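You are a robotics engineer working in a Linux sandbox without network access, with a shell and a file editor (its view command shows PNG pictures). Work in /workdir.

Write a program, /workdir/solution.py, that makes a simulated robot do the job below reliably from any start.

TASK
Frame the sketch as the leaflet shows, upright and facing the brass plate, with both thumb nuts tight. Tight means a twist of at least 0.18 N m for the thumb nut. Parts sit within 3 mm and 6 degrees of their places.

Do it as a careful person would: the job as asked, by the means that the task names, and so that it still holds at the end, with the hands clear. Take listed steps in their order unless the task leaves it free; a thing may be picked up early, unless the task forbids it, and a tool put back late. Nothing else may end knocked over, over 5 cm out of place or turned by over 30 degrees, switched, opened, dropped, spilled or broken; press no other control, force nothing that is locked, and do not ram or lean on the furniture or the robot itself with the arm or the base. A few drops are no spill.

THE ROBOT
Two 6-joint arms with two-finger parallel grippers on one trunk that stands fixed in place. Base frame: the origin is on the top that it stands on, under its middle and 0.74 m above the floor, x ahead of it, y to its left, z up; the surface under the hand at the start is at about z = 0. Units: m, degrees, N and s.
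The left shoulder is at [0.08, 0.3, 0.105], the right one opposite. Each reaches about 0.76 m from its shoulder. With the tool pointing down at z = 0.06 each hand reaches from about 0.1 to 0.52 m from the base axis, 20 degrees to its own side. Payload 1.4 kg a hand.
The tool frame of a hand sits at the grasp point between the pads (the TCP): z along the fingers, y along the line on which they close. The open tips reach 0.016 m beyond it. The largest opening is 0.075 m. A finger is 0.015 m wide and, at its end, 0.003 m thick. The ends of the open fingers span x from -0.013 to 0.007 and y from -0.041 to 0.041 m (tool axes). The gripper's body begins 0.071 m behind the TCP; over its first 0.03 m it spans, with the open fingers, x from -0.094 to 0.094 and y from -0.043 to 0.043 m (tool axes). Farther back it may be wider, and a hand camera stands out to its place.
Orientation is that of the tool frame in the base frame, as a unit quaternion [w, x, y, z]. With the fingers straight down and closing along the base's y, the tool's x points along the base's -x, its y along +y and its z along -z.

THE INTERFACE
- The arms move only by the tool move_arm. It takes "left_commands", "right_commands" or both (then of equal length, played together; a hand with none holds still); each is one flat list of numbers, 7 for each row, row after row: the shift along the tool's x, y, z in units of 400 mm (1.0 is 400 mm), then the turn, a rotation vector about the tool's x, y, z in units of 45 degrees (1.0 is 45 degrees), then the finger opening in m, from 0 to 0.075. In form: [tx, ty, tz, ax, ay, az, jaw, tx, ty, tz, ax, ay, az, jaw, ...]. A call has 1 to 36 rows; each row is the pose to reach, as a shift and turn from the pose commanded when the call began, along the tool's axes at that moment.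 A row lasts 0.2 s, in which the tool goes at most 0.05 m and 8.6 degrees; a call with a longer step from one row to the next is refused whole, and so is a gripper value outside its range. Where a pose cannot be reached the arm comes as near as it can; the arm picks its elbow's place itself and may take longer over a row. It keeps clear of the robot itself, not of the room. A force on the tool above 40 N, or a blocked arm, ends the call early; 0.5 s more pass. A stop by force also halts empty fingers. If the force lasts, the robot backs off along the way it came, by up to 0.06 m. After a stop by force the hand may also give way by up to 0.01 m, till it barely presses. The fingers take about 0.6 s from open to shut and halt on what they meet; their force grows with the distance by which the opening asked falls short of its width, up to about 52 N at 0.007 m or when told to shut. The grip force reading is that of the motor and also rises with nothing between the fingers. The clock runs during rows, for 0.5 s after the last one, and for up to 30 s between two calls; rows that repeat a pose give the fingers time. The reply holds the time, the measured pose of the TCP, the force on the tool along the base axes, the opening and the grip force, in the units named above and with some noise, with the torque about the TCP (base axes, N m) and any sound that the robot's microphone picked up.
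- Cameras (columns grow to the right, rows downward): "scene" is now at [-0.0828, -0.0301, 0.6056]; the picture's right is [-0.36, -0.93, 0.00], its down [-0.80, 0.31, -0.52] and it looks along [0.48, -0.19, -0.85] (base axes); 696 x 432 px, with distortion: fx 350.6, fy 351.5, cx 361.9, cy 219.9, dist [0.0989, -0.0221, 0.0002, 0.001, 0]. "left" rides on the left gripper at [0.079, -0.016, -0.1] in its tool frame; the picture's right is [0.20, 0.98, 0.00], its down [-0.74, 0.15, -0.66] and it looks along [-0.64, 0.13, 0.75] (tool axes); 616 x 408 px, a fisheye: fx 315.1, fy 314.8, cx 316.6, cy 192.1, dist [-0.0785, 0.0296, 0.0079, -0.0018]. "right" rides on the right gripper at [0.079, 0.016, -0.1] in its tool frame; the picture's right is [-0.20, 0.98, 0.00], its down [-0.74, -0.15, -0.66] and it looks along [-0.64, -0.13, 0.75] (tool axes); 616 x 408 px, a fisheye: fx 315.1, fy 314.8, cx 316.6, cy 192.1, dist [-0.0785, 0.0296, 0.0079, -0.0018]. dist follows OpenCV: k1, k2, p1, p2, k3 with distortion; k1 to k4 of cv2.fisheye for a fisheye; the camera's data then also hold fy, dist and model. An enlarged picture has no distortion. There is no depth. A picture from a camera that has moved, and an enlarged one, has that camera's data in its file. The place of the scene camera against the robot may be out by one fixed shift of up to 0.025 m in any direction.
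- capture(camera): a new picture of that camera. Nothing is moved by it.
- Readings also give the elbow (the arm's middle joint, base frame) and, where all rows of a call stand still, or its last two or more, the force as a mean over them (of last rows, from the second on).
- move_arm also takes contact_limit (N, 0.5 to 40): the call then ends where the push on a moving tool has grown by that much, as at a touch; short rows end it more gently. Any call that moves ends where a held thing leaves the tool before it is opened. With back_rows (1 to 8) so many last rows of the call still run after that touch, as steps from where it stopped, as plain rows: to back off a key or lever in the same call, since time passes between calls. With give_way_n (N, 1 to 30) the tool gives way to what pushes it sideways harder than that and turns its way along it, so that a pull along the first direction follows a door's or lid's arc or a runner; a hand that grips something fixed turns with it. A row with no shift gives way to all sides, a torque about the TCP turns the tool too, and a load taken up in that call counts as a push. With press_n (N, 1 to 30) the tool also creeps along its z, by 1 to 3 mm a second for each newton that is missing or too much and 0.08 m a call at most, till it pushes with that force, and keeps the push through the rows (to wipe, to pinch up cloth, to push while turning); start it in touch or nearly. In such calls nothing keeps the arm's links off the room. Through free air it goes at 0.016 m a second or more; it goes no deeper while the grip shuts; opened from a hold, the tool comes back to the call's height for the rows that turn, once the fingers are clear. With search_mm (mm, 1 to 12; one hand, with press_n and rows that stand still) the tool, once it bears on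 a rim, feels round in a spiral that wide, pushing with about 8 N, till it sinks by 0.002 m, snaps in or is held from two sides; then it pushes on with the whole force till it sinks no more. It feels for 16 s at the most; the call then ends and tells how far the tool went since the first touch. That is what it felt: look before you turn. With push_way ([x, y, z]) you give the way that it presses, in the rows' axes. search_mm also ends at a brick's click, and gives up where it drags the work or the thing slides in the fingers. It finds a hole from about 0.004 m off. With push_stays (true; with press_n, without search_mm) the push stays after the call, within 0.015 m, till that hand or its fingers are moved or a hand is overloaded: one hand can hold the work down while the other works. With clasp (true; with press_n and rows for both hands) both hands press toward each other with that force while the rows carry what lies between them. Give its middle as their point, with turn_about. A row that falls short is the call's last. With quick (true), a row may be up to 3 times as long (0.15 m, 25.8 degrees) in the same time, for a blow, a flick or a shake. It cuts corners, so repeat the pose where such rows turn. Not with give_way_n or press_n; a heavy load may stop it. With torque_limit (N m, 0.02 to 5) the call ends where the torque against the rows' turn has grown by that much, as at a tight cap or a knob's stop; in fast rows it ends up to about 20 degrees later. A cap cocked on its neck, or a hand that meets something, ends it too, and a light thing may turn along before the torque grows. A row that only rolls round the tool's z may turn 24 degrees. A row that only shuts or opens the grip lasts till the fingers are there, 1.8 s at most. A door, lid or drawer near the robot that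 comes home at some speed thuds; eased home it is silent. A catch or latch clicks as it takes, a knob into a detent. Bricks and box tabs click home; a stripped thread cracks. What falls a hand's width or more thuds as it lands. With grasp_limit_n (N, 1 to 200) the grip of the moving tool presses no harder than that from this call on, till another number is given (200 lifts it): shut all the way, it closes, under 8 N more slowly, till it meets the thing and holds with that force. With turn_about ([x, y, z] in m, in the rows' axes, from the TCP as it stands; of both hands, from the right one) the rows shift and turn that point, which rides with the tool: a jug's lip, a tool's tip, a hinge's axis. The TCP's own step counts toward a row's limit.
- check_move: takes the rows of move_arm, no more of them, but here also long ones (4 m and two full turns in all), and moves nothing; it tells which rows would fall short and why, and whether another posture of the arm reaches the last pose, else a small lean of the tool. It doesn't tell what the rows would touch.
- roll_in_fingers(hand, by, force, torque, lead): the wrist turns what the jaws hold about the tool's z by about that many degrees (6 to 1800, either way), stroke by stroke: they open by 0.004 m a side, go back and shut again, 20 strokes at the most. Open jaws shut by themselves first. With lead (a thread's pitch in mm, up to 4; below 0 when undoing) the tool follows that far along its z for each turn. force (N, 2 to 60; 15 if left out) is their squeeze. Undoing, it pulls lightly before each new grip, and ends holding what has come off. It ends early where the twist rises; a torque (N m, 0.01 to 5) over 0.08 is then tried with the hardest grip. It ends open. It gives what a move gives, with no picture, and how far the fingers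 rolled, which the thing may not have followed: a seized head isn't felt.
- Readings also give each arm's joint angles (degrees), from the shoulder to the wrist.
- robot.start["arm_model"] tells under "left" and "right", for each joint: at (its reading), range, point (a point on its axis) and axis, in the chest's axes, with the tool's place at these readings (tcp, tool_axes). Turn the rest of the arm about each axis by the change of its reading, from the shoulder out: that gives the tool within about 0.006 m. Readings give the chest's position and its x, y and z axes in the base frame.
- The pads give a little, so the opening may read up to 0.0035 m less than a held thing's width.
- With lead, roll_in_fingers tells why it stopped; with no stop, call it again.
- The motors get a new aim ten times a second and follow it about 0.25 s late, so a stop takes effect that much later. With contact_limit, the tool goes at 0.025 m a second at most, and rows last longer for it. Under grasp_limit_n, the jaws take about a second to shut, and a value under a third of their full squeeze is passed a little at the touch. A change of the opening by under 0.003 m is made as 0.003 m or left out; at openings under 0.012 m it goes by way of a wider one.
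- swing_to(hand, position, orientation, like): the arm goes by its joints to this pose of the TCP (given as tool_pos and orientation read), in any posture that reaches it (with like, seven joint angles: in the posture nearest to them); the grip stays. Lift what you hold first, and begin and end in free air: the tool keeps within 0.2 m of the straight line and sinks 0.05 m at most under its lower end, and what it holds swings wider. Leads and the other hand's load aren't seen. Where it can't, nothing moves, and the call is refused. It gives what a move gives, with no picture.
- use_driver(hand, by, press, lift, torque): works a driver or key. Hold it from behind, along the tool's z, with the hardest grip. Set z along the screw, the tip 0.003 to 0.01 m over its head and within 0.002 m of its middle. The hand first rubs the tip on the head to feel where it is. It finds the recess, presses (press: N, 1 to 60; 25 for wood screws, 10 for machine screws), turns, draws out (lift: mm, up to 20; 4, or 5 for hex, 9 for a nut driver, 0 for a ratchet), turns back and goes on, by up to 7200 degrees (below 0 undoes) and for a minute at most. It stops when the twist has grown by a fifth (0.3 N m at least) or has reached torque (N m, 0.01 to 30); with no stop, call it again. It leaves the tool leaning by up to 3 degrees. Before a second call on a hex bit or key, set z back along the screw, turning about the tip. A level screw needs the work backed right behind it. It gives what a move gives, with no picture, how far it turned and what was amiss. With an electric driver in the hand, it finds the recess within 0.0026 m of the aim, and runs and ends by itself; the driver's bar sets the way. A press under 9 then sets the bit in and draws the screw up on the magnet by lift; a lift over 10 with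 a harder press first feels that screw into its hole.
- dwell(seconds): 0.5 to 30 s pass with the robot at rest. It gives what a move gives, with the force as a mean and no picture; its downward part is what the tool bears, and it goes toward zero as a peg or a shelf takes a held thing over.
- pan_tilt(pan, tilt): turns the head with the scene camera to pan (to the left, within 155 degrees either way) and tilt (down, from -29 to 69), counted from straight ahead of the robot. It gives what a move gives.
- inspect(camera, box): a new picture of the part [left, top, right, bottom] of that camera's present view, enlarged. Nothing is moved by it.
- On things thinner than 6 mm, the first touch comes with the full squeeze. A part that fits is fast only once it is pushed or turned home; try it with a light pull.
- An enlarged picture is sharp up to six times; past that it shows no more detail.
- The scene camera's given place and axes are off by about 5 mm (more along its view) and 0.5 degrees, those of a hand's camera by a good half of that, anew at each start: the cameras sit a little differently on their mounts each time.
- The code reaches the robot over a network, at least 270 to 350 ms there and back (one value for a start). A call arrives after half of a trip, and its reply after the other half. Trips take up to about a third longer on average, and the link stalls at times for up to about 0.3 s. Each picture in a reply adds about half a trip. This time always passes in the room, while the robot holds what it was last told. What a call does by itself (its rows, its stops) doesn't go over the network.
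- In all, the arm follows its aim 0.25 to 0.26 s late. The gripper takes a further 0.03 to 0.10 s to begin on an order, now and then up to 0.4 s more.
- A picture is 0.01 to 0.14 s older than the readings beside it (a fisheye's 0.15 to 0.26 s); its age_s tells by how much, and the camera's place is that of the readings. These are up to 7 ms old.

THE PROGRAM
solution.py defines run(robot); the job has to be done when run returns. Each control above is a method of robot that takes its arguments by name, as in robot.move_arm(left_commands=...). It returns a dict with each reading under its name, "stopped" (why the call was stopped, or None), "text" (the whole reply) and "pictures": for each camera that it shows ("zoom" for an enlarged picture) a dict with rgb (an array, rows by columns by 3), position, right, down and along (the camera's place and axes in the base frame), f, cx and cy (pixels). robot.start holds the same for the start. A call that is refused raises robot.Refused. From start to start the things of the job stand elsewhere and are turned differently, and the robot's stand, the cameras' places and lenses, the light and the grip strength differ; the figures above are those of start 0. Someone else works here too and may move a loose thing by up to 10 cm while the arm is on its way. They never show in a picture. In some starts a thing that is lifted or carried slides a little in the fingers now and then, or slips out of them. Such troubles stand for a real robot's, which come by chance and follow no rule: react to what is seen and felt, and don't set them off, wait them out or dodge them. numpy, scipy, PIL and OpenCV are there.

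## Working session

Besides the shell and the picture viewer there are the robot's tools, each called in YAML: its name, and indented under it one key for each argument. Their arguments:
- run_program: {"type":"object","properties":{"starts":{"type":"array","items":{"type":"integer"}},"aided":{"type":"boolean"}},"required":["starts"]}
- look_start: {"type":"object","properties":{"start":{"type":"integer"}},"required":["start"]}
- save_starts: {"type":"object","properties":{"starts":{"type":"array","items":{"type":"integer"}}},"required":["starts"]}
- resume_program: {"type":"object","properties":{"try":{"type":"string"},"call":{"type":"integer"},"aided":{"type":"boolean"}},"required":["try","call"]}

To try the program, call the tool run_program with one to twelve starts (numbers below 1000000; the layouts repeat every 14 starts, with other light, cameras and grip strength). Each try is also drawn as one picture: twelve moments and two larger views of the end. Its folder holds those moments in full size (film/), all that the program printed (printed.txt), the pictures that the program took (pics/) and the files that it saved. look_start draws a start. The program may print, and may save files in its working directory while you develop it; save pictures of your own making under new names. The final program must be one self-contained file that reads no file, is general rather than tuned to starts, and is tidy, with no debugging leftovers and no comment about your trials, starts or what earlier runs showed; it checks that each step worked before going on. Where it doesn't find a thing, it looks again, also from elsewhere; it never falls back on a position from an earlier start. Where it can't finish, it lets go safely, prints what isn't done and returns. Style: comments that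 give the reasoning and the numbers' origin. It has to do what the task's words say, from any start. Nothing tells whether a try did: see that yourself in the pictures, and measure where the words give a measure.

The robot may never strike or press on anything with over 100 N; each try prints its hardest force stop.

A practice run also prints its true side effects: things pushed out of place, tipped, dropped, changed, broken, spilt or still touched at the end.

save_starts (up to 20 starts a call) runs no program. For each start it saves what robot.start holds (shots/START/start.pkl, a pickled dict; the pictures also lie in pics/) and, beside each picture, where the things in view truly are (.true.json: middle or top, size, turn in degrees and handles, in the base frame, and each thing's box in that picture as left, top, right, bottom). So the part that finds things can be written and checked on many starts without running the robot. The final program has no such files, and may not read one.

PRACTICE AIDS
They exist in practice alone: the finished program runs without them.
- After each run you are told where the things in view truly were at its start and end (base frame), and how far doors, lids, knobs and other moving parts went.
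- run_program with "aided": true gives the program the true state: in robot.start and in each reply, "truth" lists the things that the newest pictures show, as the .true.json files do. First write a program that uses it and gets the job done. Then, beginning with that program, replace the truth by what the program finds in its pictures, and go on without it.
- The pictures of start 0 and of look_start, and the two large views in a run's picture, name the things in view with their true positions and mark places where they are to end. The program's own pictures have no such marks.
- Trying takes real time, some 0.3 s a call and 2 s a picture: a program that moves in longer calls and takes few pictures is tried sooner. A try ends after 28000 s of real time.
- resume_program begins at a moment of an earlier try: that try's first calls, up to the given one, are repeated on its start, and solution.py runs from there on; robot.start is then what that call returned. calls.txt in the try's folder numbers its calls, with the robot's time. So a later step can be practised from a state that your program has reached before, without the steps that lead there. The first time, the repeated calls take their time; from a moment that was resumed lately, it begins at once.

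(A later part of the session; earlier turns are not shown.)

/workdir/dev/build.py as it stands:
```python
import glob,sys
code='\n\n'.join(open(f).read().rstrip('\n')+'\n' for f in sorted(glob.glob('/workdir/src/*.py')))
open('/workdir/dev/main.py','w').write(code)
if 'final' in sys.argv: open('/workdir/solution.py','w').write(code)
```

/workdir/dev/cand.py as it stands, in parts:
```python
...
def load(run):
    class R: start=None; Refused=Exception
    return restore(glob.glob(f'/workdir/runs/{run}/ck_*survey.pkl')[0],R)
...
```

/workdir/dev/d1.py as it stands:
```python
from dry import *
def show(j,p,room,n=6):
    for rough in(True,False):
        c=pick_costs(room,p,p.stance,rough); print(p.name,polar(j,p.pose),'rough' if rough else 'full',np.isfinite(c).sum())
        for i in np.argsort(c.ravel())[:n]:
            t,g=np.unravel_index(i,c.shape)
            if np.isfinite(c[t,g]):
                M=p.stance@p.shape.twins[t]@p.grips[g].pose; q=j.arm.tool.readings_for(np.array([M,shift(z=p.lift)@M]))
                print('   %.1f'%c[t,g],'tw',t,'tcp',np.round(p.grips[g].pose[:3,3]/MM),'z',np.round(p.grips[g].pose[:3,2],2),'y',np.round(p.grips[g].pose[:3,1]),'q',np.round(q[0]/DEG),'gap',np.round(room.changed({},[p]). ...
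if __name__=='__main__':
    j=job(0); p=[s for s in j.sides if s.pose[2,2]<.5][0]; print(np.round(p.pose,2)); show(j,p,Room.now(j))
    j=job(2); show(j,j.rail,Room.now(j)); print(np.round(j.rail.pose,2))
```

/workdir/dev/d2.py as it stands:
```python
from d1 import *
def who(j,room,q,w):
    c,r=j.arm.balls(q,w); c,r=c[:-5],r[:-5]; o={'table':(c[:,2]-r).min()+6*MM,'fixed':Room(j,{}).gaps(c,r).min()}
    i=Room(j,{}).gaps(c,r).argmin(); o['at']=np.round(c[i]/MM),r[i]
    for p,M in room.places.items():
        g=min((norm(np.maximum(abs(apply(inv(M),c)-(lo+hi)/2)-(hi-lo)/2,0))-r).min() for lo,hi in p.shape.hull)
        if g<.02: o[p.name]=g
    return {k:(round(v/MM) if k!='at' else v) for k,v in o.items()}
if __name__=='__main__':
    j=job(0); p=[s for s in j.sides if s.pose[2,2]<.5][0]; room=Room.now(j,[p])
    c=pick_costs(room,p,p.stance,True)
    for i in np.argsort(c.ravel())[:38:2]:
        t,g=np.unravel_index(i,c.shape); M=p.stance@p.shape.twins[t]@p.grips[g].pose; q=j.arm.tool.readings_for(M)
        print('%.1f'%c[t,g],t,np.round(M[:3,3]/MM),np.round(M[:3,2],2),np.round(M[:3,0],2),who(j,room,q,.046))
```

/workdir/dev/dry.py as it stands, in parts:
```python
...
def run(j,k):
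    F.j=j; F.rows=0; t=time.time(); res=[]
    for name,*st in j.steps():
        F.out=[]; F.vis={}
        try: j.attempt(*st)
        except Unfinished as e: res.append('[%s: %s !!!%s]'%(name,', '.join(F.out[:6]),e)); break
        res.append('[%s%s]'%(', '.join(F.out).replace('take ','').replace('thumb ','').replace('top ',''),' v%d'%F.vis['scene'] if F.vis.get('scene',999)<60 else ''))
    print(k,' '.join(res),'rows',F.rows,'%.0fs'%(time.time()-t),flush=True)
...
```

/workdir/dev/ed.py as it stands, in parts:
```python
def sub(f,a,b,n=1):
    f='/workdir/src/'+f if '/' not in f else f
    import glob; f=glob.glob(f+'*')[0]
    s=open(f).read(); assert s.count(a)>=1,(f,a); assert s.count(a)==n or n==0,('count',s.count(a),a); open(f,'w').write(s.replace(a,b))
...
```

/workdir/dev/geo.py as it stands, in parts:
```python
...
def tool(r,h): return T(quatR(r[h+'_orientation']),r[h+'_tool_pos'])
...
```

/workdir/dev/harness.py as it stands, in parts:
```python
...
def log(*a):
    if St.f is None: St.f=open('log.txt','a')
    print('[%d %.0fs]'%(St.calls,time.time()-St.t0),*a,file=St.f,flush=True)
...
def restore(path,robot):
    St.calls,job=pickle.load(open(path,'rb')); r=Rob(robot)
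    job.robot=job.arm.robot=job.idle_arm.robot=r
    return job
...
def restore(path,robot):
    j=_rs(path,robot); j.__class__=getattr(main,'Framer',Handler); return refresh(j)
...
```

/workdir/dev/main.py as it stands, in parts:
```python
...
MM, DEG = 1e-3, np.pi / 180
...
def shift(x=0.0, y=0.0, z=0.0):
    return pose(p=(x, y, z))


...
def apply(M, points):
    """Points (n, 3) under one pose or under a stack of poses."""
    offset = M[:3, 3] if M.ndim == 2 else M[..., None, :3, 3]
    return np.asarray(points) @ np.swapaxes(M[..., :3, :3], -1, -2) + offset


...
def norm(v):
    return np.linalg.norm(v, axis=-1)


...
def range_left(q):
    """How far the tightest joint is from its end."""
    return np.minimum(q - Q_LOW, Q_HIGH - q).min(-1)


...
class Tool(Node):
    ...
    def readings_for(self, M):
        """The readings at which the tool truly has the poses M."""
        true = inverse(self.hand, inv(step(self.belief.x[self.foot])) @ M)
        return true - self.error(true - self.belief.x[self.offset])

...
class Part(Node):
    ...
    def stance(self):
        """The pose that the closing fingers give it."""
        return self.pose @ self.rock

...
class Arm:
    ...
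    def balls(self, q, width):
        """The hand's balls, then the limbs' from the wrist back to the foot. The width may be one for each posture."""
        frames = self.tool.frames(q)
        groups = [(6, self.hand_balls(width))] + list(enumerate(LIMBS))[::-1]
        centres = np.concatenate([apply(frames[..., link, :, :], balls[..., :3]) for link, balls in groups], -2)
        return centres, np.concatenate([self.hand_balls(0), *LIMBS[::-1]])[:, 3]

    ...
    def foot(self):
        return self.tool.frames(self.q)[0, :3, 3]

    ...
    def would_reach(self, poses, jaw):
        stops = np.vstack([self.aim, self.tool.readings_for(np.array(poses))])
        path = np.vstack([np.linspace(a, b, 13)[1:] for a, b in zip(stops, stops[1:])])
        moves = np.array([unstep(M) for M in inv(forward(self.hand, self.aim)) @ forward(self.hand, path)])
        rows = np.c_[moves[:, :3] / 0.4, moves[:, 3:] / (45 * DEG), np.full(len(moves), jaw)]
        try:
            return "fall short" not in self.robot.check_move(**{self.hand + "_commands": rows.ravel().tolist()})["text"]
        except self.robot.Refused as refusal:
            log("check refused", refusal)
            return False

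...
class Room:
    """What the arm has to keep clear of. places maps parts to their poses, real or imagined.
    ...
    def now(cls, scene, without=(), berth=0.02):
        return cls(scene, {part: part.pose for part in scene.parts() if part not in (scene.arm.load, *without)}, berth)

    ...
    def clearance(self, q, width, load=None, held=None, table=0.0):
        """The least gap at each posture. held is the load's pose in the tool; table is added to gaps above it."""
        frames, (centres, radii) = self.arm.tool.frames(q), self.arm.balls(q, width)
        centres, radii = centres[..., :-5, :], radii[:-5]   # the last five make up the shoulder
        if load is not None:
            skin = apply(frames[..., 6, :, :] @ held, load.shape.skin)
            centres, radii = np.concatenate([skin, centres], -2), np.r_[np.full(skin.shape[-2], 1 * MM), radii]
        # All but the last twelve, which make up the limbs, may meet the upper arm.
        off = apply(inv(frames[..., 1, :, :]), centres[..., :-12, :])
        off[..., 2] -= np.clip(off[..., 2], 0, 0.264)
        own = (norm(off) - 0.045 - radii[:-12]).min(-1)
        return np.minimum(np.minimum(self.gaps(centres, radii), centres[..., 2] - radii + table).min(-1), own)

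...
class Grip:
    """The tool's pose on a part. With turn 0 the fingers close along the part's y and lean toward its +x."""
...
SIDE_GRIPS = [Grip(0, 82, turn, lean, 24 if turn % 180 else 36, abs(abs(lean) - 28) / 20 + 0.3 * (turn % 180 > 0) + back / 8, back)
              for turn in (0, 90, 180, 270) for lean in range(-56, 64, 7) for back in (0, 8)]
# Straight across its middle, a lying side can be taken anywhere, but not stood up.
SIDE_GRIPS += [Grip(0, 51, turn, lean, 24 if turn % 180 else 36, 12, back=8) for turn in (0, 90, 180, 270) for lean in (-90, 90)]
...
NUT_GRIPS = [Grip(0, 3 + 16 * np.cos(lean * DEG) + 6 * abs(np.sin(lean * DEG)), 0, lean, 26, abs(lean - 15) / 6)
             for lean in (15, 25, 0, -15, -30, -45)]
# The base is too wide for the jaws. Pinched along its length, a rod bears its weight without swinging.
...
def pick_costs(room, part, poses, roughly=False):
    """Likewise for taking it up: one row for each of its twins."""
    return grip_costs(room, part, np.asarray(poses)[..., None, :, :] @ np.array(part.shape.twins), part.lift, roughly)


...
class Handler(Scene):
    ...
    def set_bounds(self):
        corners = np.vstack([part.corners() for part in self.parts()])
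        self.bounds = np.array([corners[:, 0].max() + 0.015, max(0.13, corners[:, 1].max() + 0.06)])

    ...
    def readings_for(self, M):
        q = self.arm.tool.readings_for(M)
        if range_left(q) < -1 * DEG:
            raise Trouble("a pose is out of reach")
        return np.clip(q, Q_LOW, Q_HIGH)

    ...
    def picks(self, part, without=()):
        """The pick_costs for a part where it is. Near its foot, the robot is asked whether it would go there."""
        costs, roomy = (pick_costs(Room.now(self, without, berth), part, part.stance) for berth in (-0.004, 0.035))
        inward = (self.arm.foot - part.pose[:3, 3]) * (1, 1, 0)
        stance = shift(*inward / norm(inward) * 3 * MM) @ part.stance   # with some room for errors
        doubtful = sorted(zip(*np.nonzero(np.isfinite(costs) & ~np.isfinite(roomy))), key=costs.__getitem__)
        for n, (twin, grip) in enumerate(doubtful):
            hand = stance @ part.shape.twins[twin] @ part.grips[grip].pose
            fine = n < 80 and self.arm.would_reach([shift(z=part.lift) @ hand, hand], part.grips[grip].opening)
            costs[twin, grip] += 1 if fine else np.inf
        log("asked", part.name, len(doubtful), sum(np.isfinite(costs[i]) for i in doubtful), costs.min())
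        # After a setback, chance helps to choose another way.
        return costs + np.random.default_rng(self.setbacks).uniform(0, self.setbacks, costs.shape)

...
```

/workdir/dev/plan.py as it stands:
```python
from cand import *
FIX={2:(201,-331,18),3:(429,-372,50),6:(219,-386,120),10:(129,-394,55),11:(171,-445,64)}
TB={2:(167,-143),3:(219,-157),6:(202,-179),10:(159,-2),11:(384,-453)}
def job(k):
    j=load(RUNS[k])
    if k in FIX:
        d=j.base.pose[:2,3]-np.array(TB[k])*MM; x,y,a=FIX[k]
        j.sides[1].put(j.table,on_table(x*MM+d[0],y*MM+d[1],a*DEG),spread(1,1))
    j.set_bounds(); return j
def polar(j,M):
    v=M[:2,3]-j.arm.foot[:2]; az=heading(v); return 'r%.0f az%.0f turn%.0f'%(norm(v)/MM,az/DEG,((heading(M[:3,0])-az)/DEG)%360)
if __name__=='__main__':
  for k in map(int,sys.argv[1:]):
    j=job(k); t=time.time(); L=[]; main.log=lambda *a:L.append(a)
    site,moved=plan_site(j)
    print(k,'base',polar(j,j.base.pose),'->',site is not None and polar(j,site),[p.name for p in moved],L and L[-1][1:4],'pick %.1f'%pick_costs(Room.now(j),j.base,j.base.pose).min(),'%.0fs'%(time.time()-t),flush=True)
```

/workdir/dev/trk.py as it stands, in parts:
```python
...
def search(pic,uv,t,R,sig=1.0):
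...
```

```bash
cd /workdir/dev; cat > n1.py <<'E'
from d2 import *
def own(j,q,w):
    frames=j.arm.tool.frames(q); c,r=j.arm.balls(q,w); c,r=c[:-5],r[:-5]
    off=apply(inv(frames[1]),c[:-12]); off[:,2]-=np.clip(off[:,2],0,.264); g=norm(off)-.045-r[:-12]; return round(g.min()/MM),g.argmin()
for run,idx in(('035_start5',6),('035_start10',3)):
    j=load(run); p=j.loose[idx]; print(run,p.name,polar(j,p.pose),j.arm.foot, j.belief.x[j.arm.tool.offset]/DEG)
    room=Room.now(j,[p],0)
    c=pick_costs(room,p,p.stance,True); print(np.isfinite(c).sum())
    for i in np.argsort(c.ravel())[:np.isfinite(c).sum()][::max(1,np.isfinite(c).sum()//16)]:
        t,g=np.unravel_index(i,c.shape); M=p.stance@p.shape.twins[t]@p.grips[g].pose; q=j.arm.tool.readings_for(np.array([M,shift(z=p.lift)@M]))
        print('%.1f'%c[t,g],t,np.round(q[0]/DEG),np.round(M[:3,2],2),who(j,room,q[0],p.grips[g].opening),own(j,q[0],.046),own(j,q[1],.046))
E
python n1.py
```

```text
035_start5 thumb nut r103 az-52 turn93 [ 0.03 -0.3   0.11] [-0.95  0.23 -0.27 -0.32 -1.29  0.55]
108
0.0 18 [-51. -45. 156.  55.   1.  -3.] [ 0.17 -0.2  -0.97] {'table': 9, 'fixed': -81, 'at': (array([  30., -282.,  105.]), np.float64(0.018000000000000002))} (-45, np.int64(109)) (-50, np.int64(104))
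0.0 22 [-51. -41. 154.  61. -12. -63.] [ 0.25  0.05 -0.97] {'table': 9, 'fixed': -28, 'at': (array([  71., -346.,   83.]), np.float64(0.014))} (-9, np.int64(43)) (-11, np.int64(43))
0.1 11 [-50. -37. 153.  68.  16. 102.] [-0.23 -0.11 -0.97] {'table': 9, 'fixed': -28, 'at': (array([  54., -357.,   93.]), np.float64(0.014))} (-12, np.int64(85)) (-9, np.int64(80))
0.9 20 [-63. -55. 158.  59. -15. -43.] [ 0.4  -0.14 -0.91] {'table': 10, 'fixed': -43, 'at': (array([   7., -337.,  108.]), np.float64(0.009000000000000001))} (-21, np.int64(107)) (-9, np.int64(43))
1.0 14 [-35. -46. 156.  63.  26.  71.] [-0.14 -0.4  -0.91] {'table': 10, 'fixed': -33, 'at': (array([  65., -344.,   79.]), np.float64(0.014)), 'base': -5} (-15, np.int64(97)) (-16, np.int64(87))
1.3 22 [-33. -29. 151.  59.   2. -46.] [-0.  0. -1.] {'table': 9, 'fixed': -18, 'at': (array([  88., -343.,   83.]), np.float64(0.014))} (0, np.int64(43)) (-2, np.int64(38))
1.3 16 [-59. -25. 149.  57.   2.  19.] [-0.  0. -1.] {'table': 9, 'fixed': -32, 'at': (array([  92., -290.,  131.]), np.float64(0.018000000000000002))} (-2, np.int64(104)) (6, np.int64(104))
1.3 10 [-76. -42. 156.  67.   2.  92.] [-0.  0. -1.] {'table': 9, 'fixed': -36, 'at': (array([  44., -351.,   83.]), np.float64(0.014))} (-17, np.int64(85)) (-19, np.int64(85))
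2.5 18 [-50.  -6. 141.  61.   2.  -2.] [-0.17  0.2  -0.97] {'table': 9, 'fixed': -47, 'at': (array([  68., -326.,  151.]), np.float64(0.018000000000000002))} (-29, np.int64(104)) (-18, np.int64(104))
2.5 21 [-29. -11. 144.  61.   8. -26.] [-0.26  0.02 -0.97] {'table': 9, 'fixed': -34, 'at': (array([  37., -359.,  151.]), np.float64(0.018000000000000002))} (-8, np.int64(104)) (-1, np.int64(104))
2.5 9 [-105.  -45.  160.   68.  -13.   77.] [ 0.26 -0.02 -0.97] {'table': 9, 'fixed': -51, 'at': (array([  19., -337.,   66.]), np.float64(0.014))} (-27, np.int64(91)) (-38, np.int64(84))
3.8 18 [-49.  10. 133.  67.   2.  -2.] [-0.33  0.38 -0.87] {'table': 10, 'fixed': -23, 'at': (array([  73., -398.,   16.]), np.float64(0.003))} (-9, np.int64(104)) (-6, np.int64(104))
3.8 21 [-25.   6. 138.  65.  12. -20.] [-0.5   0.03 -0.87] {'table': 10, 'fixed': -19, 'at': (array([  73., -361.,  161.]), np.float64(0.018000000000000002))} (-7, np.int64(104)) (-2, np.int64(104))
3.9 0 [  0.  -7. 150.  61.  21. -38.] [-0.38 -0.33 -0.87] {'table': 10, 'fixed': -22, 'at': (array([  73., -363.,   11.]), np.float64(0.0022500000000000003)), 'base': -4} (4, np.int64(43)) (-4, np.int64(43))
4.2 3 [ 30. -32. 164.  66.  26. -54.] [-0.03 -0.5  -0.87] {'table': 10, 'fixed': -59, 'at': (array([  61., -293.,   45.]), np.float64(0.014)), 'base': -12} (-24, np.int64(100)) (-38, np.int64(93))
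5.2 23 [ -4.  16. 141.  65.  23. -23.] [-0.64 -0.31 -0.71] {'table': -1, 'fixed': -22, 'at': (array([  74., -360.,   13.]), np.float64(0.0022500000000000003)), 'base': -17} (3, np.int64(104)) (5, np.int64(104))
5.3 2 [ 29.   1. 158.  58.  30. -34.] [-0.23 -0.67 -0.71] {'table': -1, 'fixed': -42, 'at': (array([  77., -310.,   48.]), np.float64(0.014)), 'base': -29} (-5, np.int64(99)) (-18, np.int64(42))
6.4 20 [-31.  24. 129.  72.  11. -10.] [-0.67  0.23 -0.71] {'table': -1, 'fixed': -22, 'at': (array([  74., -400.,   16.]), np.float64(0.0022500000000000003)), 'side': -13} (-1, np.int64(104)) (-3, np.int64(104))
035_start10 side r119 az-52 turn108 [ 0.06 -0.29  0.1 ] [ 0.36  0.48 -0.16 -1.38  1.24 -0.97]
15
0.2 0 [-59. -55. 145.  65. -12. -22.] [ 0.39 -0.26 -0.88] {'table': 72, 'fixed': -58, 'at': (array([  36., -298.,  140.]), np.float64(0.018000000000000002))} (-35, np.int64(104)) (-9, np.int64(104))
0.3 0 [-54. -47. 142.  66.  -8. -18.] [ 0.3  -0.2  -0.93] {'table': 71, 'fixed': -43, 'at': (array([  43., -303.,  155.]), np.float64(0.018000000000000002))} (-33, np.int64(104)) (-5, np.int64(104))
0.4 0 [-67. -62. 148.  65. -18. -27.] [ 0.48 -0.32 -0.82] {'table': 72, 'fixed': -65, 'at': (array([  31., -295.,  123.]), np.float64(0.018000000000000002))} (-34, np.int64(104)) (-13, np.int64(104))
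0.5 0 [-51. -39. 139.  68.  -5. -15.] [ 0.2  -0.13 -0.97] {'table': 71, 'fixed': -29, 'at': (array([  51., -308.,  169.]), np.float64(0.018000000000000002))} (-28, np.int64(104)) (-2, np.int64(104))
0.7 0 [-60. -55. 143.  67. -12. -23.] [ 0.39 -0.26 -0.88] {'table': 79, 'fixed': -51, 'at': (array([  33., -296.,  147.]), np.float64(0.018000000000000002))} (-32, np.int64(104)) (-5, np.int64(104))
0.7 0 [-78. -68. 150.  67. -28. -36.] [ 0.56 -0.37 -0.74] {'table': 73, 'fixed': -62, 'at': (array([  28., -293.,  106.]), np.float64(0.018000000000000002))} (-29, np.int64(104)) (-16, np.int64(104))
0.8 0 [-55. -47. 141.  69.  -8. -19.] [ 0.3  -0.2  -0.93] {'table': 79, 'fixed': -35, 'at': (array([  41., -301.,  163.]), np.float64(0.018000000000000002))} (-29, np.int64(104)) (-2, np.int64(104))
0.9 0 [-69. -62. 146.  68. -19. -29.] [ 0.48 -0.32 -0.82] {'table': 79, 'fixed': -62, 'at': (array([  28., -293.,  130.]), np.float64(0.018000000000000002))} (-30, np.int64(104)) (-8, np.int64(104))
1.2 0 [-97. -70. 152.  72. -43. -52.] [ 0.63 -0.42 -0.66] {'table': 74, 'fixed': -62, 'at': (array([  42., -307.,  124.]), np.float64(0.009000000000000001))} (-29, np.int64(108)) (-21, np.int64(104))
1.3 0 [-83. -67. 148.  70. -31. -40.] [ 0.56 -0.37 -0.74] {'table': 79, 'fixed': -58, 'at': (array([  24., -290.,  112.]), np.float64(0.018000000000000002))} (-25, np.int64(104)) (-10, np.int64(104))
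1.6 0 [-51. -40. 138.  70.  -5. -16.] [ 0.2  -0.13 -0.97] {'table': 79, 'fixed': -21, 'at': (array([  50., -307.,  177.]), np.float64(0.018000000000000002))} (-24, np.int64(104)) (2, np.int64(104))
1.7 0 [-48. -32. 136.  70.  -2. -13.] [ 0.1  -0.07 -0.99] {'table': 72, 'fixed': -16, 'at': (array([  61., -315.,  182.]), np.float64(0.018000000000000002))} (-22, np.int64(104)) (1, np.int64(104))
3.1 0 [-49. -32. 135.  72.  -2. -13.] [ 0.1  -0.07 -0.99] {'table': 80, 'fixed': -8, 'at': (array([  60., -314.,  190.]), np.float64(0.018000000000000002))} (-18, np.int64(104)) (4, np.int64(104))
3.3 0 [-47. -25. 134.  73.  -1. -12.] [-0.  0. -1.] {'table': 72, 'fixed': -4, 'at': (array([  72., -322.,  194.]), np.float64(0.018000000000000002)), 'side': 14} (-16, np.int64(104)) (4, np.int64(104))
4.4 0 [-105.  -68.  150.   79.  -46.  -62.] [ 0.63 -0.42 -0.66] {'table': 79, 'fixed': -59, 'at': (array([  37., -304.,  129.]), np.float64(0.009000000000000001))} (-23, np.int64(108)) (-14, np.int64(104))
```

```bash
cd /workdir; cat src/60_scene.py
```

```text
# ---------------------------------------------------------------- looking at the table

class Scene:
    """The robot, the parts, and the ways to find and measure them."""

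    def __init__(self, robot):
        self.robot = robot
        belief = self.belief = Belief()
        self.table = Node(belief)
        self.arm, self.idle_arm = Arm(robot, belief, "right"), Arm(robot, belief, "left")
        data = robot.start["pictures"]["scene"]
        self.head = Camera("scene", data, self.table, given_pose(data), spread((12, 12, 16), 0.6))
        self.base = Part(belief, "base", base_shape(), BASE_GRIPS, lift=0.05, mass=0.5)
        self.rack = Part(belief, "rack", rack_shape())
        self.rail = Part(belief, "top rail", rail_shape(), RAIL_GRIPS)
        self.sides = [Part(belief, "side", side_shape(), SIDE_GRIPS, lift=0.05) for _ in range(2)]
        self.nuts = [Part(belief, "thumb nut", nut_shape(), NUT_GRIPS) for _ in range(2)]
        self.sketch = Part(belief, "sketch", sheet_shape(None), sheet_grips(96, 82), lift=0.028)
        self.mount = Part(belief, "mount", sheet_shape(None, window=True), sheet_grips(96), lift=0.028)
        self.pane = Part(belief, "pane", sheet_shape(None), sheet_grips(96), lift=0.028)
        self.sheets = [self.sketch, self.mount, self.pane]
        for sheet in self.sheets:
            # It leans back in its slot by 3 degrees. Rocked forward, it spares the wrist twice that angle.
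            sheet.rock = spin(0, 5 * DEG)
        self.loose = [self.base, self.rack, self.rail, *self.sides, *self.nuts]
        self.grip = None                     # on the part in the hand
        self.target = None                   # the seat that it is on its way to
        self.setbacks = 0                    # in the step at hand
        self.bounds = np.array([0.44, 0.17])   # the x and y up to which the table holds nothing but the parts

    def parts(self):
        return [part for part in self.loose + self.sheets if part.found]

    # -- pictures

    def robot_balls(self):
        balls = [np.c_[arm.balls(arm.q, arm.width)] for arm in (self.arm, self.idle_arm)]
        return np.vstack(balls + [POLE])

    def balls_before(self, camera):
        """The robot's balls in the camera's axes, without those of the camera's own housing."""
        balls = self.robot_balls()
        balls[:, :3] = apply(inv(camera.pose), balls[:, :3])
        return balls[norm(balls[:, :3]) > balls[:, 3] + 0.02]

    def cover(self, camera, part):
        """A test for what the robot and the other parts hide from the camera. The pane hides nothing."""
        balls = self.balls_before(camera) + (0, 0, 0, 1 * MM)
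        others = [(camera.seen_from(other), other.shape.boxes) for other in self.parts()
                  if other not in (part, self.pane)]

        def hidden(points):
            covered = behind_balls(points, np.zeros(3), balls)
            for M, boxes in others:
                covered |= behind_boxes(apply(M, points), M[:3, 3], boxes)
            return covered
        return hidden

    def snap(self, camera):
        picture = Picture(self.robot.capture(camera=camera.name)["pictures"][camera.name], camera)
        if camera.table_colour is None:
            # Most of what lies ahead of the robot is bare table.
            spots = np.mgrid[0.05:0.4:0.01, -0.55:0.15:0.01, 0:1].reshape(3, -1).T
            M = inv(camera.pose)
            spots = spots[picture.shows(M, spots) & ~behind_balls(apply(M, spots), np.zeros(3), self.balls_before(camera))]
            u, v = picture.pixels(M, spots).astype(int).T
            camera.table_colour = np.median(picture.log[v, u], 0)
        return picture

    def zoom(self, camera, points, border=6):
        """An enlarged picture of these points of the room, or None if they aren't in view."""
        if camera.table_colour is None:
            self.snap(camera)
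        M, lens = inv(camera.pose), camera.lens
        points = points[lens.shows(M, points, border=0)]
        if len(points) == 0:
            return None
        uv = lens.pixels(M, points)
        middle, half = (uv.min(0) + uv.max(0)) / 2, np.maximum(np.ptp(uv, axis=0) / 2 + border, 30)
        box = np.r_[np.maximum(middle - half, 0), np.minimum(middle + half, lens.size)]
        return Picture(self.robot.inspect(camera=camera.name, box=box.astype(int).tolist())["pictures"]["zoom"], camera)

    def in_view(self, camera, part):
        """The part's edges that the camera should see, as points of the room, one a millimetre."""
        M = part.seen_from(camera)
        points = part.shape.edges_from(inv(M)[:3, 3])[:, :3]
        points = points[camera.lens.shows(M, points)]
        covered = behind_boxes(points, inv(M)[:3, 3], part.shape.boxes) | self.cover(camera, part)(apply(M, points))
        return apply(part.pose, points[~covered])

    # -- measuring

    def measure(self, picture, part):
        """Takes the part's fit into the belief. True: it is there. False: it isn't. None: can't tell."""
        camera = picture.camera
        hidden, M, doubt = self.cover(camera, part), part.seen_from(camera), part.doubt(camera)
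        match = best_match(picture, part.shape, M, doubt, hidden)
        if match is None:
            return None
        if match.quality < 0.7 and len(match.points) > 50:
            # A far better fit a little way off shows that the belief was too sure of itself.
            wider = best_match(picture, part.shape, M, doubt + np.diag(spread(2, 0.8) ** 2), hidden)
            if wider and wider.quality > max(match.quality + 0.15, 0.7):
                match = wider
                self.arm.tool.unsettle()
                part.slide(1, 0.7)
        if not match.convinces(hidden):
            return False
        # A short piece of edge fits in many places, so it counts only if it fits very well.
        if match.quality > 0.5 + 8 / len(match.points):
            self.belief.update(part, camera, match.misfit)
        return True

    def look(self, camera, part, *others):
        """An enlarged picture of the part, in which the others are measured too."""
        points = self.in_view(camera, part)
        if len(points) < 25:
            return None
        doubt = np.sqrt(np.linalg.eigvalsh(part.doubt(camera)[:3, :3]).max())
        border = 6 + 2.5 * doubt * camera.lens.data["f"] / norm(points - camera.pose[:3, 3]).mean()
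        picture = self.zoom(camera, points, border)
        for other in others:
            self.measure(picture, other)
        return self.measure(picture, part)

    # -- finding

    def overview(self, camera):
        """A whole picture, kept with what is needed to search it later. Known parts in it set the camera right."""
        picture = self.snap(camera)
        for part in (self.base, self.rack, self.rail):
            if part.parent is self.table and len(self.in_view(camera, part)) > 300:
                self.measure(picture, part)
        picture.q, picture.free = self.arm.q, np.ones(picture.size[::-1], np.float32)
        balls = self.balls_before(camera)
        balls = balls[balls[:, 2] > 0.2 * norm(balls[:, :3])]
        for uv, ball in zip(picture.pixels(np.eye(4), balls[:, :3]), balls):
            rim = ball[:3] + 1.1 * ball[3] * np.vstack([np.eye(3), -np.eye(3)])
            radius = np.percentile(norm(picture.pixels(np.eye(4), rim) - uv), 70) + 3
            cv2.circle(picture.free, uv.astype(int).tolist(), int(min(radius, 200)), 0, -1)
        return picture

    def viewpoint(self, picture):
        """Where that picture was taken from, by what is known now."""
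        camera = picture.camera
        if camera is self.head:
            return camera.pose
        return self.arm.tool.frames(picture.q)[6] @ camera.seen_from(self.arm.tool)

    def candidates(self, part, pictures):
        """Poses on the table at which the part would cover pixels of its colour in all pictures."""
        cell, views = 4 * MM, []
        xs, ys = np.arange(-0.1, 0.56, cell), np.arange(-0.66, 0.3, cell)
        # The leaflet's drawings and the other work on the table have the parts' colours too.
        unlikely = np.add.outer(3 * np.maximum(xs - 0.44, 0), 2 * np.maximum(ys - 0.15, 0) + 3 * np.maximum(-0.56 - ys, 0))
        for picture in pictures:
            M, free = inv(self.viewpoint(picture)), picture.free.copy()
            for other in self.parts():
                for lo, hi in other.shape.hull if other is not part else ():
                    corners = apply(other.pose, box_corners(lo - 2 * MM, hi + 2 * MM))
                    if apply(M, corners)[:, 2].min() > 0.02:
                        cv2.fillConvexPoly(free, cv2.convexHull(picture.pixels(M, corners).astype(np.int32)), 0)
            views.append((picture, M, free))
        found = []
        for toppled, rests in enumerate(part.shape.rests):
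            length, width, height = np.ptp(apply(rests[0], part.shape.corners()), axis=0)
            seen, coloured = np.zeros((2, len(xs), len(ys)))
            for z in height * np.array([0.15, 0.5, 0.85]):
                grid = np.stack(np.meshgrid(xs, ys, z, indexing="ij"), -1)[:, :, 0]
                for picture, M, free in views:
                    uv = picture.pixels(M, grid)
                    weight = picture.shows(M, grid) * picture.lookup(free, uv) / 3
                    seen += weight
                    coloured += weight * picture.lookup(picture.colours[part.shape.colour], uv)
            reach = np.arange(-34, 35) * cell
            scores, yaws = [], np.arange(0, 180, 6 if length > 0.05 else 45) * DEG

            def share(area):
                area = area / area.sum()
                return cv2.filter2D(coloured, -1, area) / (cv2.filter2D(seen, -1, area) + 0.5)

            for yaw in yaws:
                along = np.add.outer(reach * np.cos(yaw), reach * np.sin(yaw))
                across = np.add.outer(-reach * np.sin(yaw), reach * np.cos(yaw))
                outside = np.maximum(abs(along) - length / 2, abs(across) - width / 2)
                # Only the rim counts, since sheets may hide the middle; a floor or a door goes on beyond it.
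                scores.append(share(abs(outside + 0.007) < 0.007) - 0.6 * share(abs(outside - 0.014) < 0.008))
            score, turn = np.max(scores, 0) - unlikely - 0.1 * toppled, np.argmax(scores, 0)
            for _ in range(4):
                i, j = np.unravel_index(score.argmax(), score.shape)
                found.append((score[i, j], on_table(xs[i], ys[j], yaws[turn[i, j]]), rests))
                score[np.hypot.outer(xs - xs[i], ys - ys[j]) < max(0.03, 0.4 * length)] = 0
        return [f for f in sorted(found, key=lambda f: -f[0]) if f[0] > 0.15]

    def confirm(self, part, spot, rests, camera):
        """Fits the part to an enlarged picture of a candidate, in each way that it could lie there."""
        shape = part.shape
        small = shape.size[0] < 0.05
        slim = np.ptp(apply(rests[0], shape.corners()), axis=0)[0] < 0.05   # its outline doesn't tell its turn

        def suppose(turn, rest):
            part.put(self.table, spot @ spin(2, turn * DEG) @ rest)
            part.slide(6, 8 if slim else 4)

        suppose(0, rests[0])
        if len(self.in_view(camera, part)) > 0.6 * len(Match.all_in_view(shape, part.seen_from(camera))):
            picture, hidden, tried = self.zoom(camera, part.corners(), 16), self.cover(camera, part), []
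            for way in itertools.product(np.arange(0, 360 / shape.turn_symmetry, 20 if slim else 180), rests):
                suppose(*way)
                tried.append((best_match(picture, shape, part.seen_from(camera), part.doubt(camera), hidden), way))
            match, way = max(tried, key=lambda t: t[0].explained * (1 + t[0].marks_seen()) if t[0] else -np.inf)
            # The leaflet has drawings that fit a small part's edges, but not its colour all over.
            if match and match.quality > 0.6 and match.convinces(hidden) and match.colour_share(hidden) > 0.8 * small:
                suppose(*way)
                self.belief.update(part, camera, match.misfit)
                return True
        part.parent = None
        return False
```

```bash
cd /workdir/dev; cat s4.py; ls; ls ../runs/032_start0
```

```text
import sys,pickle,re; sys.path.insert(0,'/workdir/dev')
from main import *
from scipy.optimize import least_squares
np.set_printoptions(suppress=True,linewidth=200,precision=0)
D=pickle.load(open('/workdir/runs/032_start0/self.pkl','rb'))
ok=[];bad=[];edge=[]
for path,jaw,t in D:
    m=re.search(r'short: row (\d+)',t)
    if not m: ok+=[(q,jaw) for q in path[29::6]]; continue
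    i=int(m.group(1))-1
    edge.append(((path[i]+path[max(i-1,0)])/2,jaw))
class R: start=pickle.load(open('/workdir/shots/0/start.pkl','rb'))
j=Framer(R); arm=j.arm
def B(L):
    q=np.array([a for a,b in L]); w=np.array([b for a,b in L]); c,r=arm.balls(q,w); return q,c[:,:-5]-arm.foot*(1,1,0),r[:-5]
q,c,r=B(edge); qo,co,_=B(ok)
def gap(c,x):
    R,Z,px,py,pz=x*MM
    a=np.maximum(norm(c[...,:2])-R,c[...,2]-Z)
    b=norm(np.maximum(abs(c)-(px,py,pz),0))
    return np.stack([a,b],-1)-r[:,None]
for x in ([58,160,46,110,16],[75,160,46,110,16],[75,160,55,115,50],[75,170,55,115,60],[70,160,55,120,60],[80,170,55,120,60]):
    G=gap(c,np.array(x)); g=G.min((1,2))/MM; print(x,np.percentile(g,[0,5,25,50,75,90,95,99,100]),(gap(co,np.array(x)).min((1,2))<4*MM).mean().round(2).__repr__())
for i in np.argsort(-g)[:30]:
    k=G[i].min(1).argmin(); print(q[i]/DEG,int(g[i]),k-88,c[i,k]/MM, G[i,k].argmin())
print()
def gap2(q,c,x,ru):
    F=link_frames('right',q); F[...,:2,3]-=FOOT['right'][:2]
    L=np.einsum('nij,nkj->nki',inv(F[:,1])[:,:3,:3],c)+inv(F[:,1])[:,None,:3,3]
    L[...,2]-=np.clip(L[...,2],0,0.264)
    u=norm(L)-ru*MM-r; u[:,110:]=1
    P=cdist((c+arm.foot*(1,1,0)).reshape(-1,3),POLE[:,:3])-POLE[:,3]
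    return np.concatenate([gap(c,np.array(x)),u[...,None],(P.min(1).reshape(u.shape)-r)[...,None]],-1)
for x,ru in (([75,160,55,115,50],42),([75,160,55,115,50],50),([75,150,55,115,50],60),([72,130,55,115,50],60),([75,130,55,120,60],65),([78,130,55,125,60],60)):
    G=gap2(q,c,x,ru); g=G.min((1,2))/MM; print(x,ru,np.percentile(g,[0,5,25,50,75,90,95,99,100]),float((gap2(qo,co,x,ru).min((1,2))<4*MM).mean().round(2)))
for i in np.argsort(-g)[:20]:
    k=G[i].min(1).argmin(); print(q[i]/DEG,int(g[i]),k-88,c[i,k]/MM, G[i,k].argmin(), c[i,104]/MM)
__pycache__
b1.py
b2.py
build.py
cand.py
ctl.py
d1.py
d2.py
dbg.py
dry.py
dryall
ed.py
f1.py
f2.py
f3.py
f4.py
f5.py
f6.py
geo.py
harness.py
k1.py
k2.py
k3.py
l
layouts.pkl
ll
m1.py
main.py
main_old.py
map.py
n1.py
n2.py
plan.py
plan2.py
plan3.py
plan4.py
resid.py
rob.py
s1.py
s2.py
s3.py
s4.py
t1.py
t10.py
t11.py
t12.py
t2.py
t3.py
t4.py
t5.py
t6.py
t7.py
t8.py
t9.py
trk.py
v
viz.py
calls.txt
film
film.png
pics
printed.txt
self.pkl
solution.py
```

```bash
cd /workdir/dev; cat > n3.py <<'E'
from d2 import *
def own(j,q,w):
    frames=j.arm.tool.frames(q); c,r=j.arm.balls(q,w); c,r=c[:-5],r[:-5]
    off=apply(inv(frames[1]),c[:-12]); off[:,2]-=np.clip(off[:,2],0,.264); g=norm(off)-.045-r[:-12]; return round(g.min()/MM),int(g.argmin())
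j=load('035_start10'); p=j.loose[3]; room=Room.now(j,[p],0); out=[]
for z,turn,lean,lift in itertools.product((92,82,70,60,50),(0,90,180,270),range(-91,92,7),(35,50)):
    g=Grip(0,z,turn,lean,24 if turn%180 else 36,0); M=p.stance@g.pose; q=j.arm.tool.readings_for(np.array([M,shift(z=lift*MM)@M]))
    if range_left(q).min()>1*DEG: out.append((room.clearance(q,g.opening,table=6*MM).min()/MM,z,turn,lean,lift,range_left(q)/DEG,q[0]/DEG))
for o in sorted(out,key=lambda o:-o[0])[:25]: print(np.round(o[0]),*o[1:5],np.round(o[5]),np.round(o[6]))
j=load('035_start5'); p=j.loose[6]; room=Room.now(j,[p],0); out=[]
for turn,lean,op in itertools.product(range(0,360,8),range(-45,46,5),(46,36)):
    g=Grip(0,3+16*np.cos(lean*DEG)+6*abs(np.sin(lean*DEG)),turn,lean,26,0); M=p.stance@g.pose; q=j.arm.tool.readings_for(np.array([M,shift(z=p.lift)@M]))
    if range_left(q).min()>1*DEG: out.append((room.clearance(q,op*MM,table=6*MM).min()/MM,turn,lean,op,range_left(q)/DEG,q[0]/DEG))
print(p.lift)
for o in sorted(out,key=lambda o:-o[0])[:25]: print(np.round(o[0]),*o[1:4],np.round(o[4]),np.round(o[5]))
E
python n3.py
```

```text
18.0 82 180 -21 35 [10.  1.] [-84. -15. 134.  78. -14.  39.]
16.0 82 180 -14 35 [11.  3.] [-80. -20. 135.  77. -10.  44.]
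15.0 50 180 -42 35 [13.  4.] [-92.   9. 134.  75. -21.  27.]
15.0 60 180 -42 35 [11.  2.] [-92.   7. 133.  77. -21.  27.]
15.0 50 180 -49 35 [11.  2.] [-93.  16. 132.  77. -23.  23.]
14.0 70 180 -21 35 [13.  4.] [-84. -14. 136.  75. -14.  39.]
14.0 70 180 -28 35 [11.  3.] [-87.  -7. 135.  77. -17.  35.]
13.0 92 180 -7 35 [10.  2.] [-75. -26. 133.  78.  -6.  50.]
13.0 82 180 -7 35 [12.  4.] [-75. -26. 136.  76.  -6.  50.]
13.0 50 180 -35 35 [15.  6.] [-90.   2. 136.  73. -19.  31.]
13.0 50 180 -35 50 [15.  2.] [-90.   2. 136.  73. -19.  31.]
13.0 60 180 -35 35 [12.  3.] [-90.   1. 135.  76. -19.  31.]
13.0 70 180 -14 35 [14.  5.] [-80. -20. 137.  74. -10.  44.]
13.0 70 180 -14 50 [14.  2.] [-80. -20. 137.  74. -10.  44.]
11.0 60 180 -28 35 [14.  5.] [-87.  -6. 136.  74. -17.  35.]
11.0 60 180 -28 50 [14.  1.] [-87.  -6. 136.  74. -17.  35.]
11.0 60 180 -14 35 [17.  8.] [-80. -19. 139.  71. -10.  44.]
11.0 60 180 -14 50 [17.  4.] [-80. -19. 139.  71. -10.  44.]
11.0 50 180 -28 35 [17.  8.] [-87.  -5. 138.  71. -17.  35.]
11.0 50 180 -28 50 [17.  4.] [-87.  -5. 138.  71. -17.  35.]
10.0 60 180 -21 35 [15.  6.] [-84. -13. 138.  73. -14.  39.]
10.0 60 180 -21 50 [15.  3.] [-84. -13. 138.  73. -14.  39.]
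10.0 70 180 -7 35 [15.  7.] [-75. -25. 138.  73.  -6.  50.]
10.0 70 180 -7 50 [15.  3.] [-75. -25. 138.  73.  -6.  50.]
9.0 92 180 0 35 [10.  3.] [-69. -31. 134.  78.  -0.  56.]
0.04
3.0 336 -10 36 [26. 17.] [-23. -21. 149.  60.   8. -42.]
3.0 328 -5 36 [25. 18.] [-30. -24. 150.  59.   5. -40.]
3.0 336 -5 36 [24. 17.] [-27. -26. 151.  60.   5. -46.]
2.0 328 0 36 [24. 18.] [-34. -29. 151.  59.   2. -44.]
2.0 336 -15 36 [27. 16.] [-20. -15. 148.  61.  11. -38.]
2.0 328 -5 46 [25. 18.] [-30. -24. 150.  59.   5. -40.]
1.0 336 -20 36 [27. 15.] [-18. -10. 146.  61.  13. -34.]
1.0 344 -10 36 [25. 16.] [-21. -23. 150.  61.   9. -47.]
1.0 336 -15 46 [27. 16.] [-20. -15. 148.  61.  11. -38.]
1.0 336 -10 46 [26. 17.] [-23. -21. 149.  60.   8. -42.]
1.0 328 -30 46 [24. 13.] [-18.   3. 141.  64.  15. -25.]
1.0 328 -30 36 [24. 13.] [-18.   3. 141.  64.  15. -25.]
0.0 336 -25 36 [26. 14.] [-15.  -4. 145.  62.  15. -31.]
0.0 344 -5 36 [24. 17.] [-25. -28. 151.  61.   5. -51.]
0.0 344 -15 36 [26. 16.] [-17. -18. 149.  61.  12. -42.]
-0.0 336 0 36 [23. 18.] [-32. -30. 152.  60.   2. -51.]
-0.0 336 -20 46 [27. 15.] [-18. -10. 146.  61.  13. -34.]
-0.0 328 -35 36 [23. 12.] [-16.   9. 139.  65.  16. -23.]
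-0.0 328 -10 46 [27. 17.] [-26. -19. 148.  60.   7. -37.]
-0.0 328 -10 36 [27. 17.] [-26. -19. 148.  60.   7. -37.]
-0.0 328 -25 46 [25. 14.] [-19.  -2. 143.  63.  13. -28.]
-0.0 328 -25 36 [25. 14.] [-19.  -2. 143.  63.  13. -28.]
-0.0 328 -40 36 [21. 11.] [-15.  14. 137.  67.  17. -21.]
-0.0 336 -30 36 [25. 14.] [-13.   1. 143.  63.  17. -28.]
-1.0 328 -45 36 [20. 10.] [-14.  20. 135.  68.  18. -18.]
```

```bash
cd /workdir/dev; cat ed.py; cat > /tmp/e.py <<'E'
import sys; sys.path.insert(0,'/workdir/dev')
from ed import *
sub('50','''        rows = np.c_[moves[:, :3] / 0.4, moves[:, 3:] / (45 * DEG), np.full(len(moves), jaw)]
        try:
            return "fall short"''','''        for before, turn in zip(moves[:, 3:], moves[1:, 3:]):
            if norm(turn - before) > np.pi:   # it has wrapped round at a half turn
                turn *= 1 - 2 * np.pi / norm(turn)
        rows = np.c_[moves[:, :3] / 0.4, moves[:, 3:] / (45 * DEG), np.full(len(moves), jaw)]
        try:
            return "fall short"''')
sub('70','''        own = (norm(off) - 0.045 - radii[:-12]).min(-1)''','''        own = (norm(off) - 0.045 - radii[:-12]).min(-1) - min(self.berth, 0)''')
sub('70','''# Straight across its middle, a lying''','''# Taken lower down, it can be lifted even from beside the arm's foot.
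SIDE_GRIPS += [Grip(0, 64, turn, lean, 24 if turn % 180 else 36, 8) for turn in (0, 90, 180, 270) for lean in range(-42, 43, 14)]
# Straight across its middle, a lying''')
sub('70','for lean in (15, 25, 0, -15, -30, -45)]','for lean in (15, 25, 0, -7, -15, -30, -45)]')
sub('60','SIDE_GRIPS, lift=0.05)','SIDE_GRIPS, lift=0.045)')
sub('80','''        costs, roomy = (pick_costs(Room.now(self, without, berth), part, part.stance) for berth in (-0.004, 0.035))
''','''        cramped, tight, roomy = (pick_costs(Room.now(self, without, berth), part, part.stance) for berth in (-0.006, 0.002, 0.035))
        costs = np.minimum(tight, cramped + 4)
''')
E
python /tmp/e.py; python build.py; cat > n4.py <<'E'
from dry import *
import cand
for k,r in((5,'035_start5'),(10,'035_start10')):
    j=load(r); j.set_bounds(); run(j,k)
E
python n4.py; cat dryall
```

```text
def sub(f,a,b,n=1):
    f='/workdir/src/'+f if '/' not in f else f
    import glob; f=glob.glob(f+'*')[0]
    s=open(f).read(); assert s.count(a)>=1,(f,a); assert s.count(a)==n or n==0,('count',s.count(a),a); open(f,'w').write(s.replace(a,b))
def cut(f,a,b,new):
    """replace from start of a up to (not incl.) b; b=None -> end"""
    import glob; f=glob.glob('/workdir/src/'+f+'*')[0]
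    s=open(f).read(); i=s.index(a); k=len(s) if b is None else s.index(b,i+1); open(f,'w').write(s[:i]+new+s[k:])
5 [side c1.4, down r270 az-56 turn0, base c2.5, down r245 az54 turn216] [side c0.9] [side c3.1, down r305 az-32 turn240, side c2.7] [sketch c2.3] [mount c2.2] [pane c0.3] [rail c0.9] [nut c4.2 v0] [stroke 170] [second thumb nut: TROUBLE the thumb nut is out of reach, TROUBLE the thumb nut is out of reach, TROUBLE the thumb nut is out of reach, TROUBLE the thumb nut is out of reach, TROUBLE the thumb nut is out of reach, TROUBLE the thumb nut is out of reach !!!too many setbacks] rows 3176 37s
10 [] [side c1.5] [side c8.5, down r270 az-56 turn270, side c0.8] [sketch c3.6] [mount c2.8] [pane c0.7] [rail c1.4] [nut c2.8 v18] [stroke 140] [nut c2.8 v0] [stroke 170] rows 3704 17s
#!/bin/bash
cd /workdir; export OMP_NUM_THREADS=1 OPENBLAS_NUM_THREADS=1; (python dev/dry.py 0 1 2 3 4 5 6 > /tmp/o1 2>&1 & python dev/dry.py 7 8 9 10 11 12 13 >/tmp/o2 2>&1; wait); cat /tmp/o1 /tmp/o2
```

```bash
cd /workdir; cat > solution.py <<'E'
import sys; sys.path.insert(0,'/workdir/dev')
from harness import *
def run(robot):
    j=restore('/workdir/runs/035_start5/ck_23_survey.pkl',robot)
    import re
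    p=j.nuts[1]; room=Room.now(j,[p,j.base],0); out=[]
    for turn,lean,op in itertools.product(range(0,360,8),range(-45,46,5),(46,)):
        g=Grip(0,3+16*np.cos(lean*DEG)+6*abs(np.sin(lean*DEG)),turn,lean,26,0); M=p.stance@g.pose; q=j.arm.tool.readings_for(np.array([M,shift(z=p.lift)@M]))
        if range_left(q).min()>1*DEG: out.append((room.clearance(q,op*MM,table=6*MM).min()/MM,turn,lean,M))
    class W:
        Refused=robot.Refused
        def check_move(s,**k):
            o=robot.check_move(**k); W.t=o['text']; return o
    j.arm.robot=W()
    for gap,turn,lean,M in sorted(out,key=lambda o:-o[0])[:70]:
        res=[]
        for op in (46,36):
          for d in (0,3,6):
            ok=j.arm.would_reach([shift(-.6*d*MM,.8*d*MM,p.lift)@M,shift(-.6*d*MM,.8*d*MM)@M],op*MM)
            m=re.search(r'short: row (\d+).*\(row \d+: ([^;]*)',W.t); res.append('ok' if ok else m.group(1)+m.group(2)[:8])
        log(round(gap),turn,lean,res)
E
ls runs/035_start5/ck*
```

```text
runs/035_start5/ck_23_survey.pkl
```

resume_program:
  try: "035_start5"
  call: 23
  aided: true

```text
start 5: the program ran to its end; ended at 168 s after 420 calls; force stops 0; side effects: none; picture: runs/036_start5/film.png
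truly, at the start (base frame, m): frame base middle [0.241, -0.283, 0.073], turned 177.0 degrees; frame side middle [0.33, -0.489, 0.051], turned 134.0 degrees; frame side middle [0.216, -0.111, 0.051], turned 35.0 degrees; ball and cone sketch middle [0.383, -0.116, 0.053], turned -81.0 degrees; window mount middle [0.343, -0.122, 0.053], turned -81.0 degrees; acrylic pane middle [0.304, -0.129, 0.053], turned -81.0 degrees; top rail middle [0.26, 0.055, 0.007], turned 3.0 degrees; thumb nut middle [0.421, -0.37, 0.009], turned 178.0 degrees; manikin chest middle [0.351, 0.31, 0.05], turned -90.0 degrees; manikin forearm middle [0.281, 0.277, 0.052], turned -90.0 degrees; manikin forearm middle [0.281, 0.347, 0.052], turned -90.0 degrees; manikin thigh middle [0.351, 0.425, 0.05], turned -90.0 degrees; peg board middle [0.283, 0.35, 0.021], turned -90.0 degrees; manikin shin middle [0.288, 0.425, 0.05], turned -90.0 degrees; manikin upper arm middle [0.213, 0.313, 0.033], turned -90.0 degrees; sheet rack middle [0.341, -0.122, 0.012], turned -81.0 degrees
truly, at the end (base frame, m): frame base middle [0.241, -0.283, 0.073], turned 177.0 degrees; frame side middle [0.33, -0.489, 0.051], turned 134.0 degrees; frame side middle [0.216, -0.111, 0.051], turned 35.0 degrees; ball and cone sketch middle [0.383, -0.116, 0.053], turned -81.0 degrees; window mount middle [0.343, -0.122, 0.053], turned -81.0 degrees; acrylic pane middle [0.304, -0.129, 0.053], turned -81.0 degrees; top rail middle [0.26, 0.055, 0.007], turned 3.0 degrees; thumb nut middle [0.121, -0.386, 0.009], turned 59.0 degrees; thumb nut middle [0.421, -0.37, 0.009], turned 178.0 degrees; manikin chest middle [0.351, 0.31, 0.05], turned -90.0 degrees; manikin forearm middle [0.281, 0.277, 0.052], turned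 -90.0 degrees; manikin forearm middle [0.281, 0.347, 0.052], turned -90.0 degrees; manikin thigh middle [0.351, 0.425, 0.05], turned -90.0 degrees; peg board middle [0.283, 0.35, 0.021], turned -90.0 degrees; manikin shin middle [0.288, 0.425, 0.05], turned -90.0 degrees; manikin upper arm middle [0.213, 0.313, 0.033], turned -90.0 degrees
```

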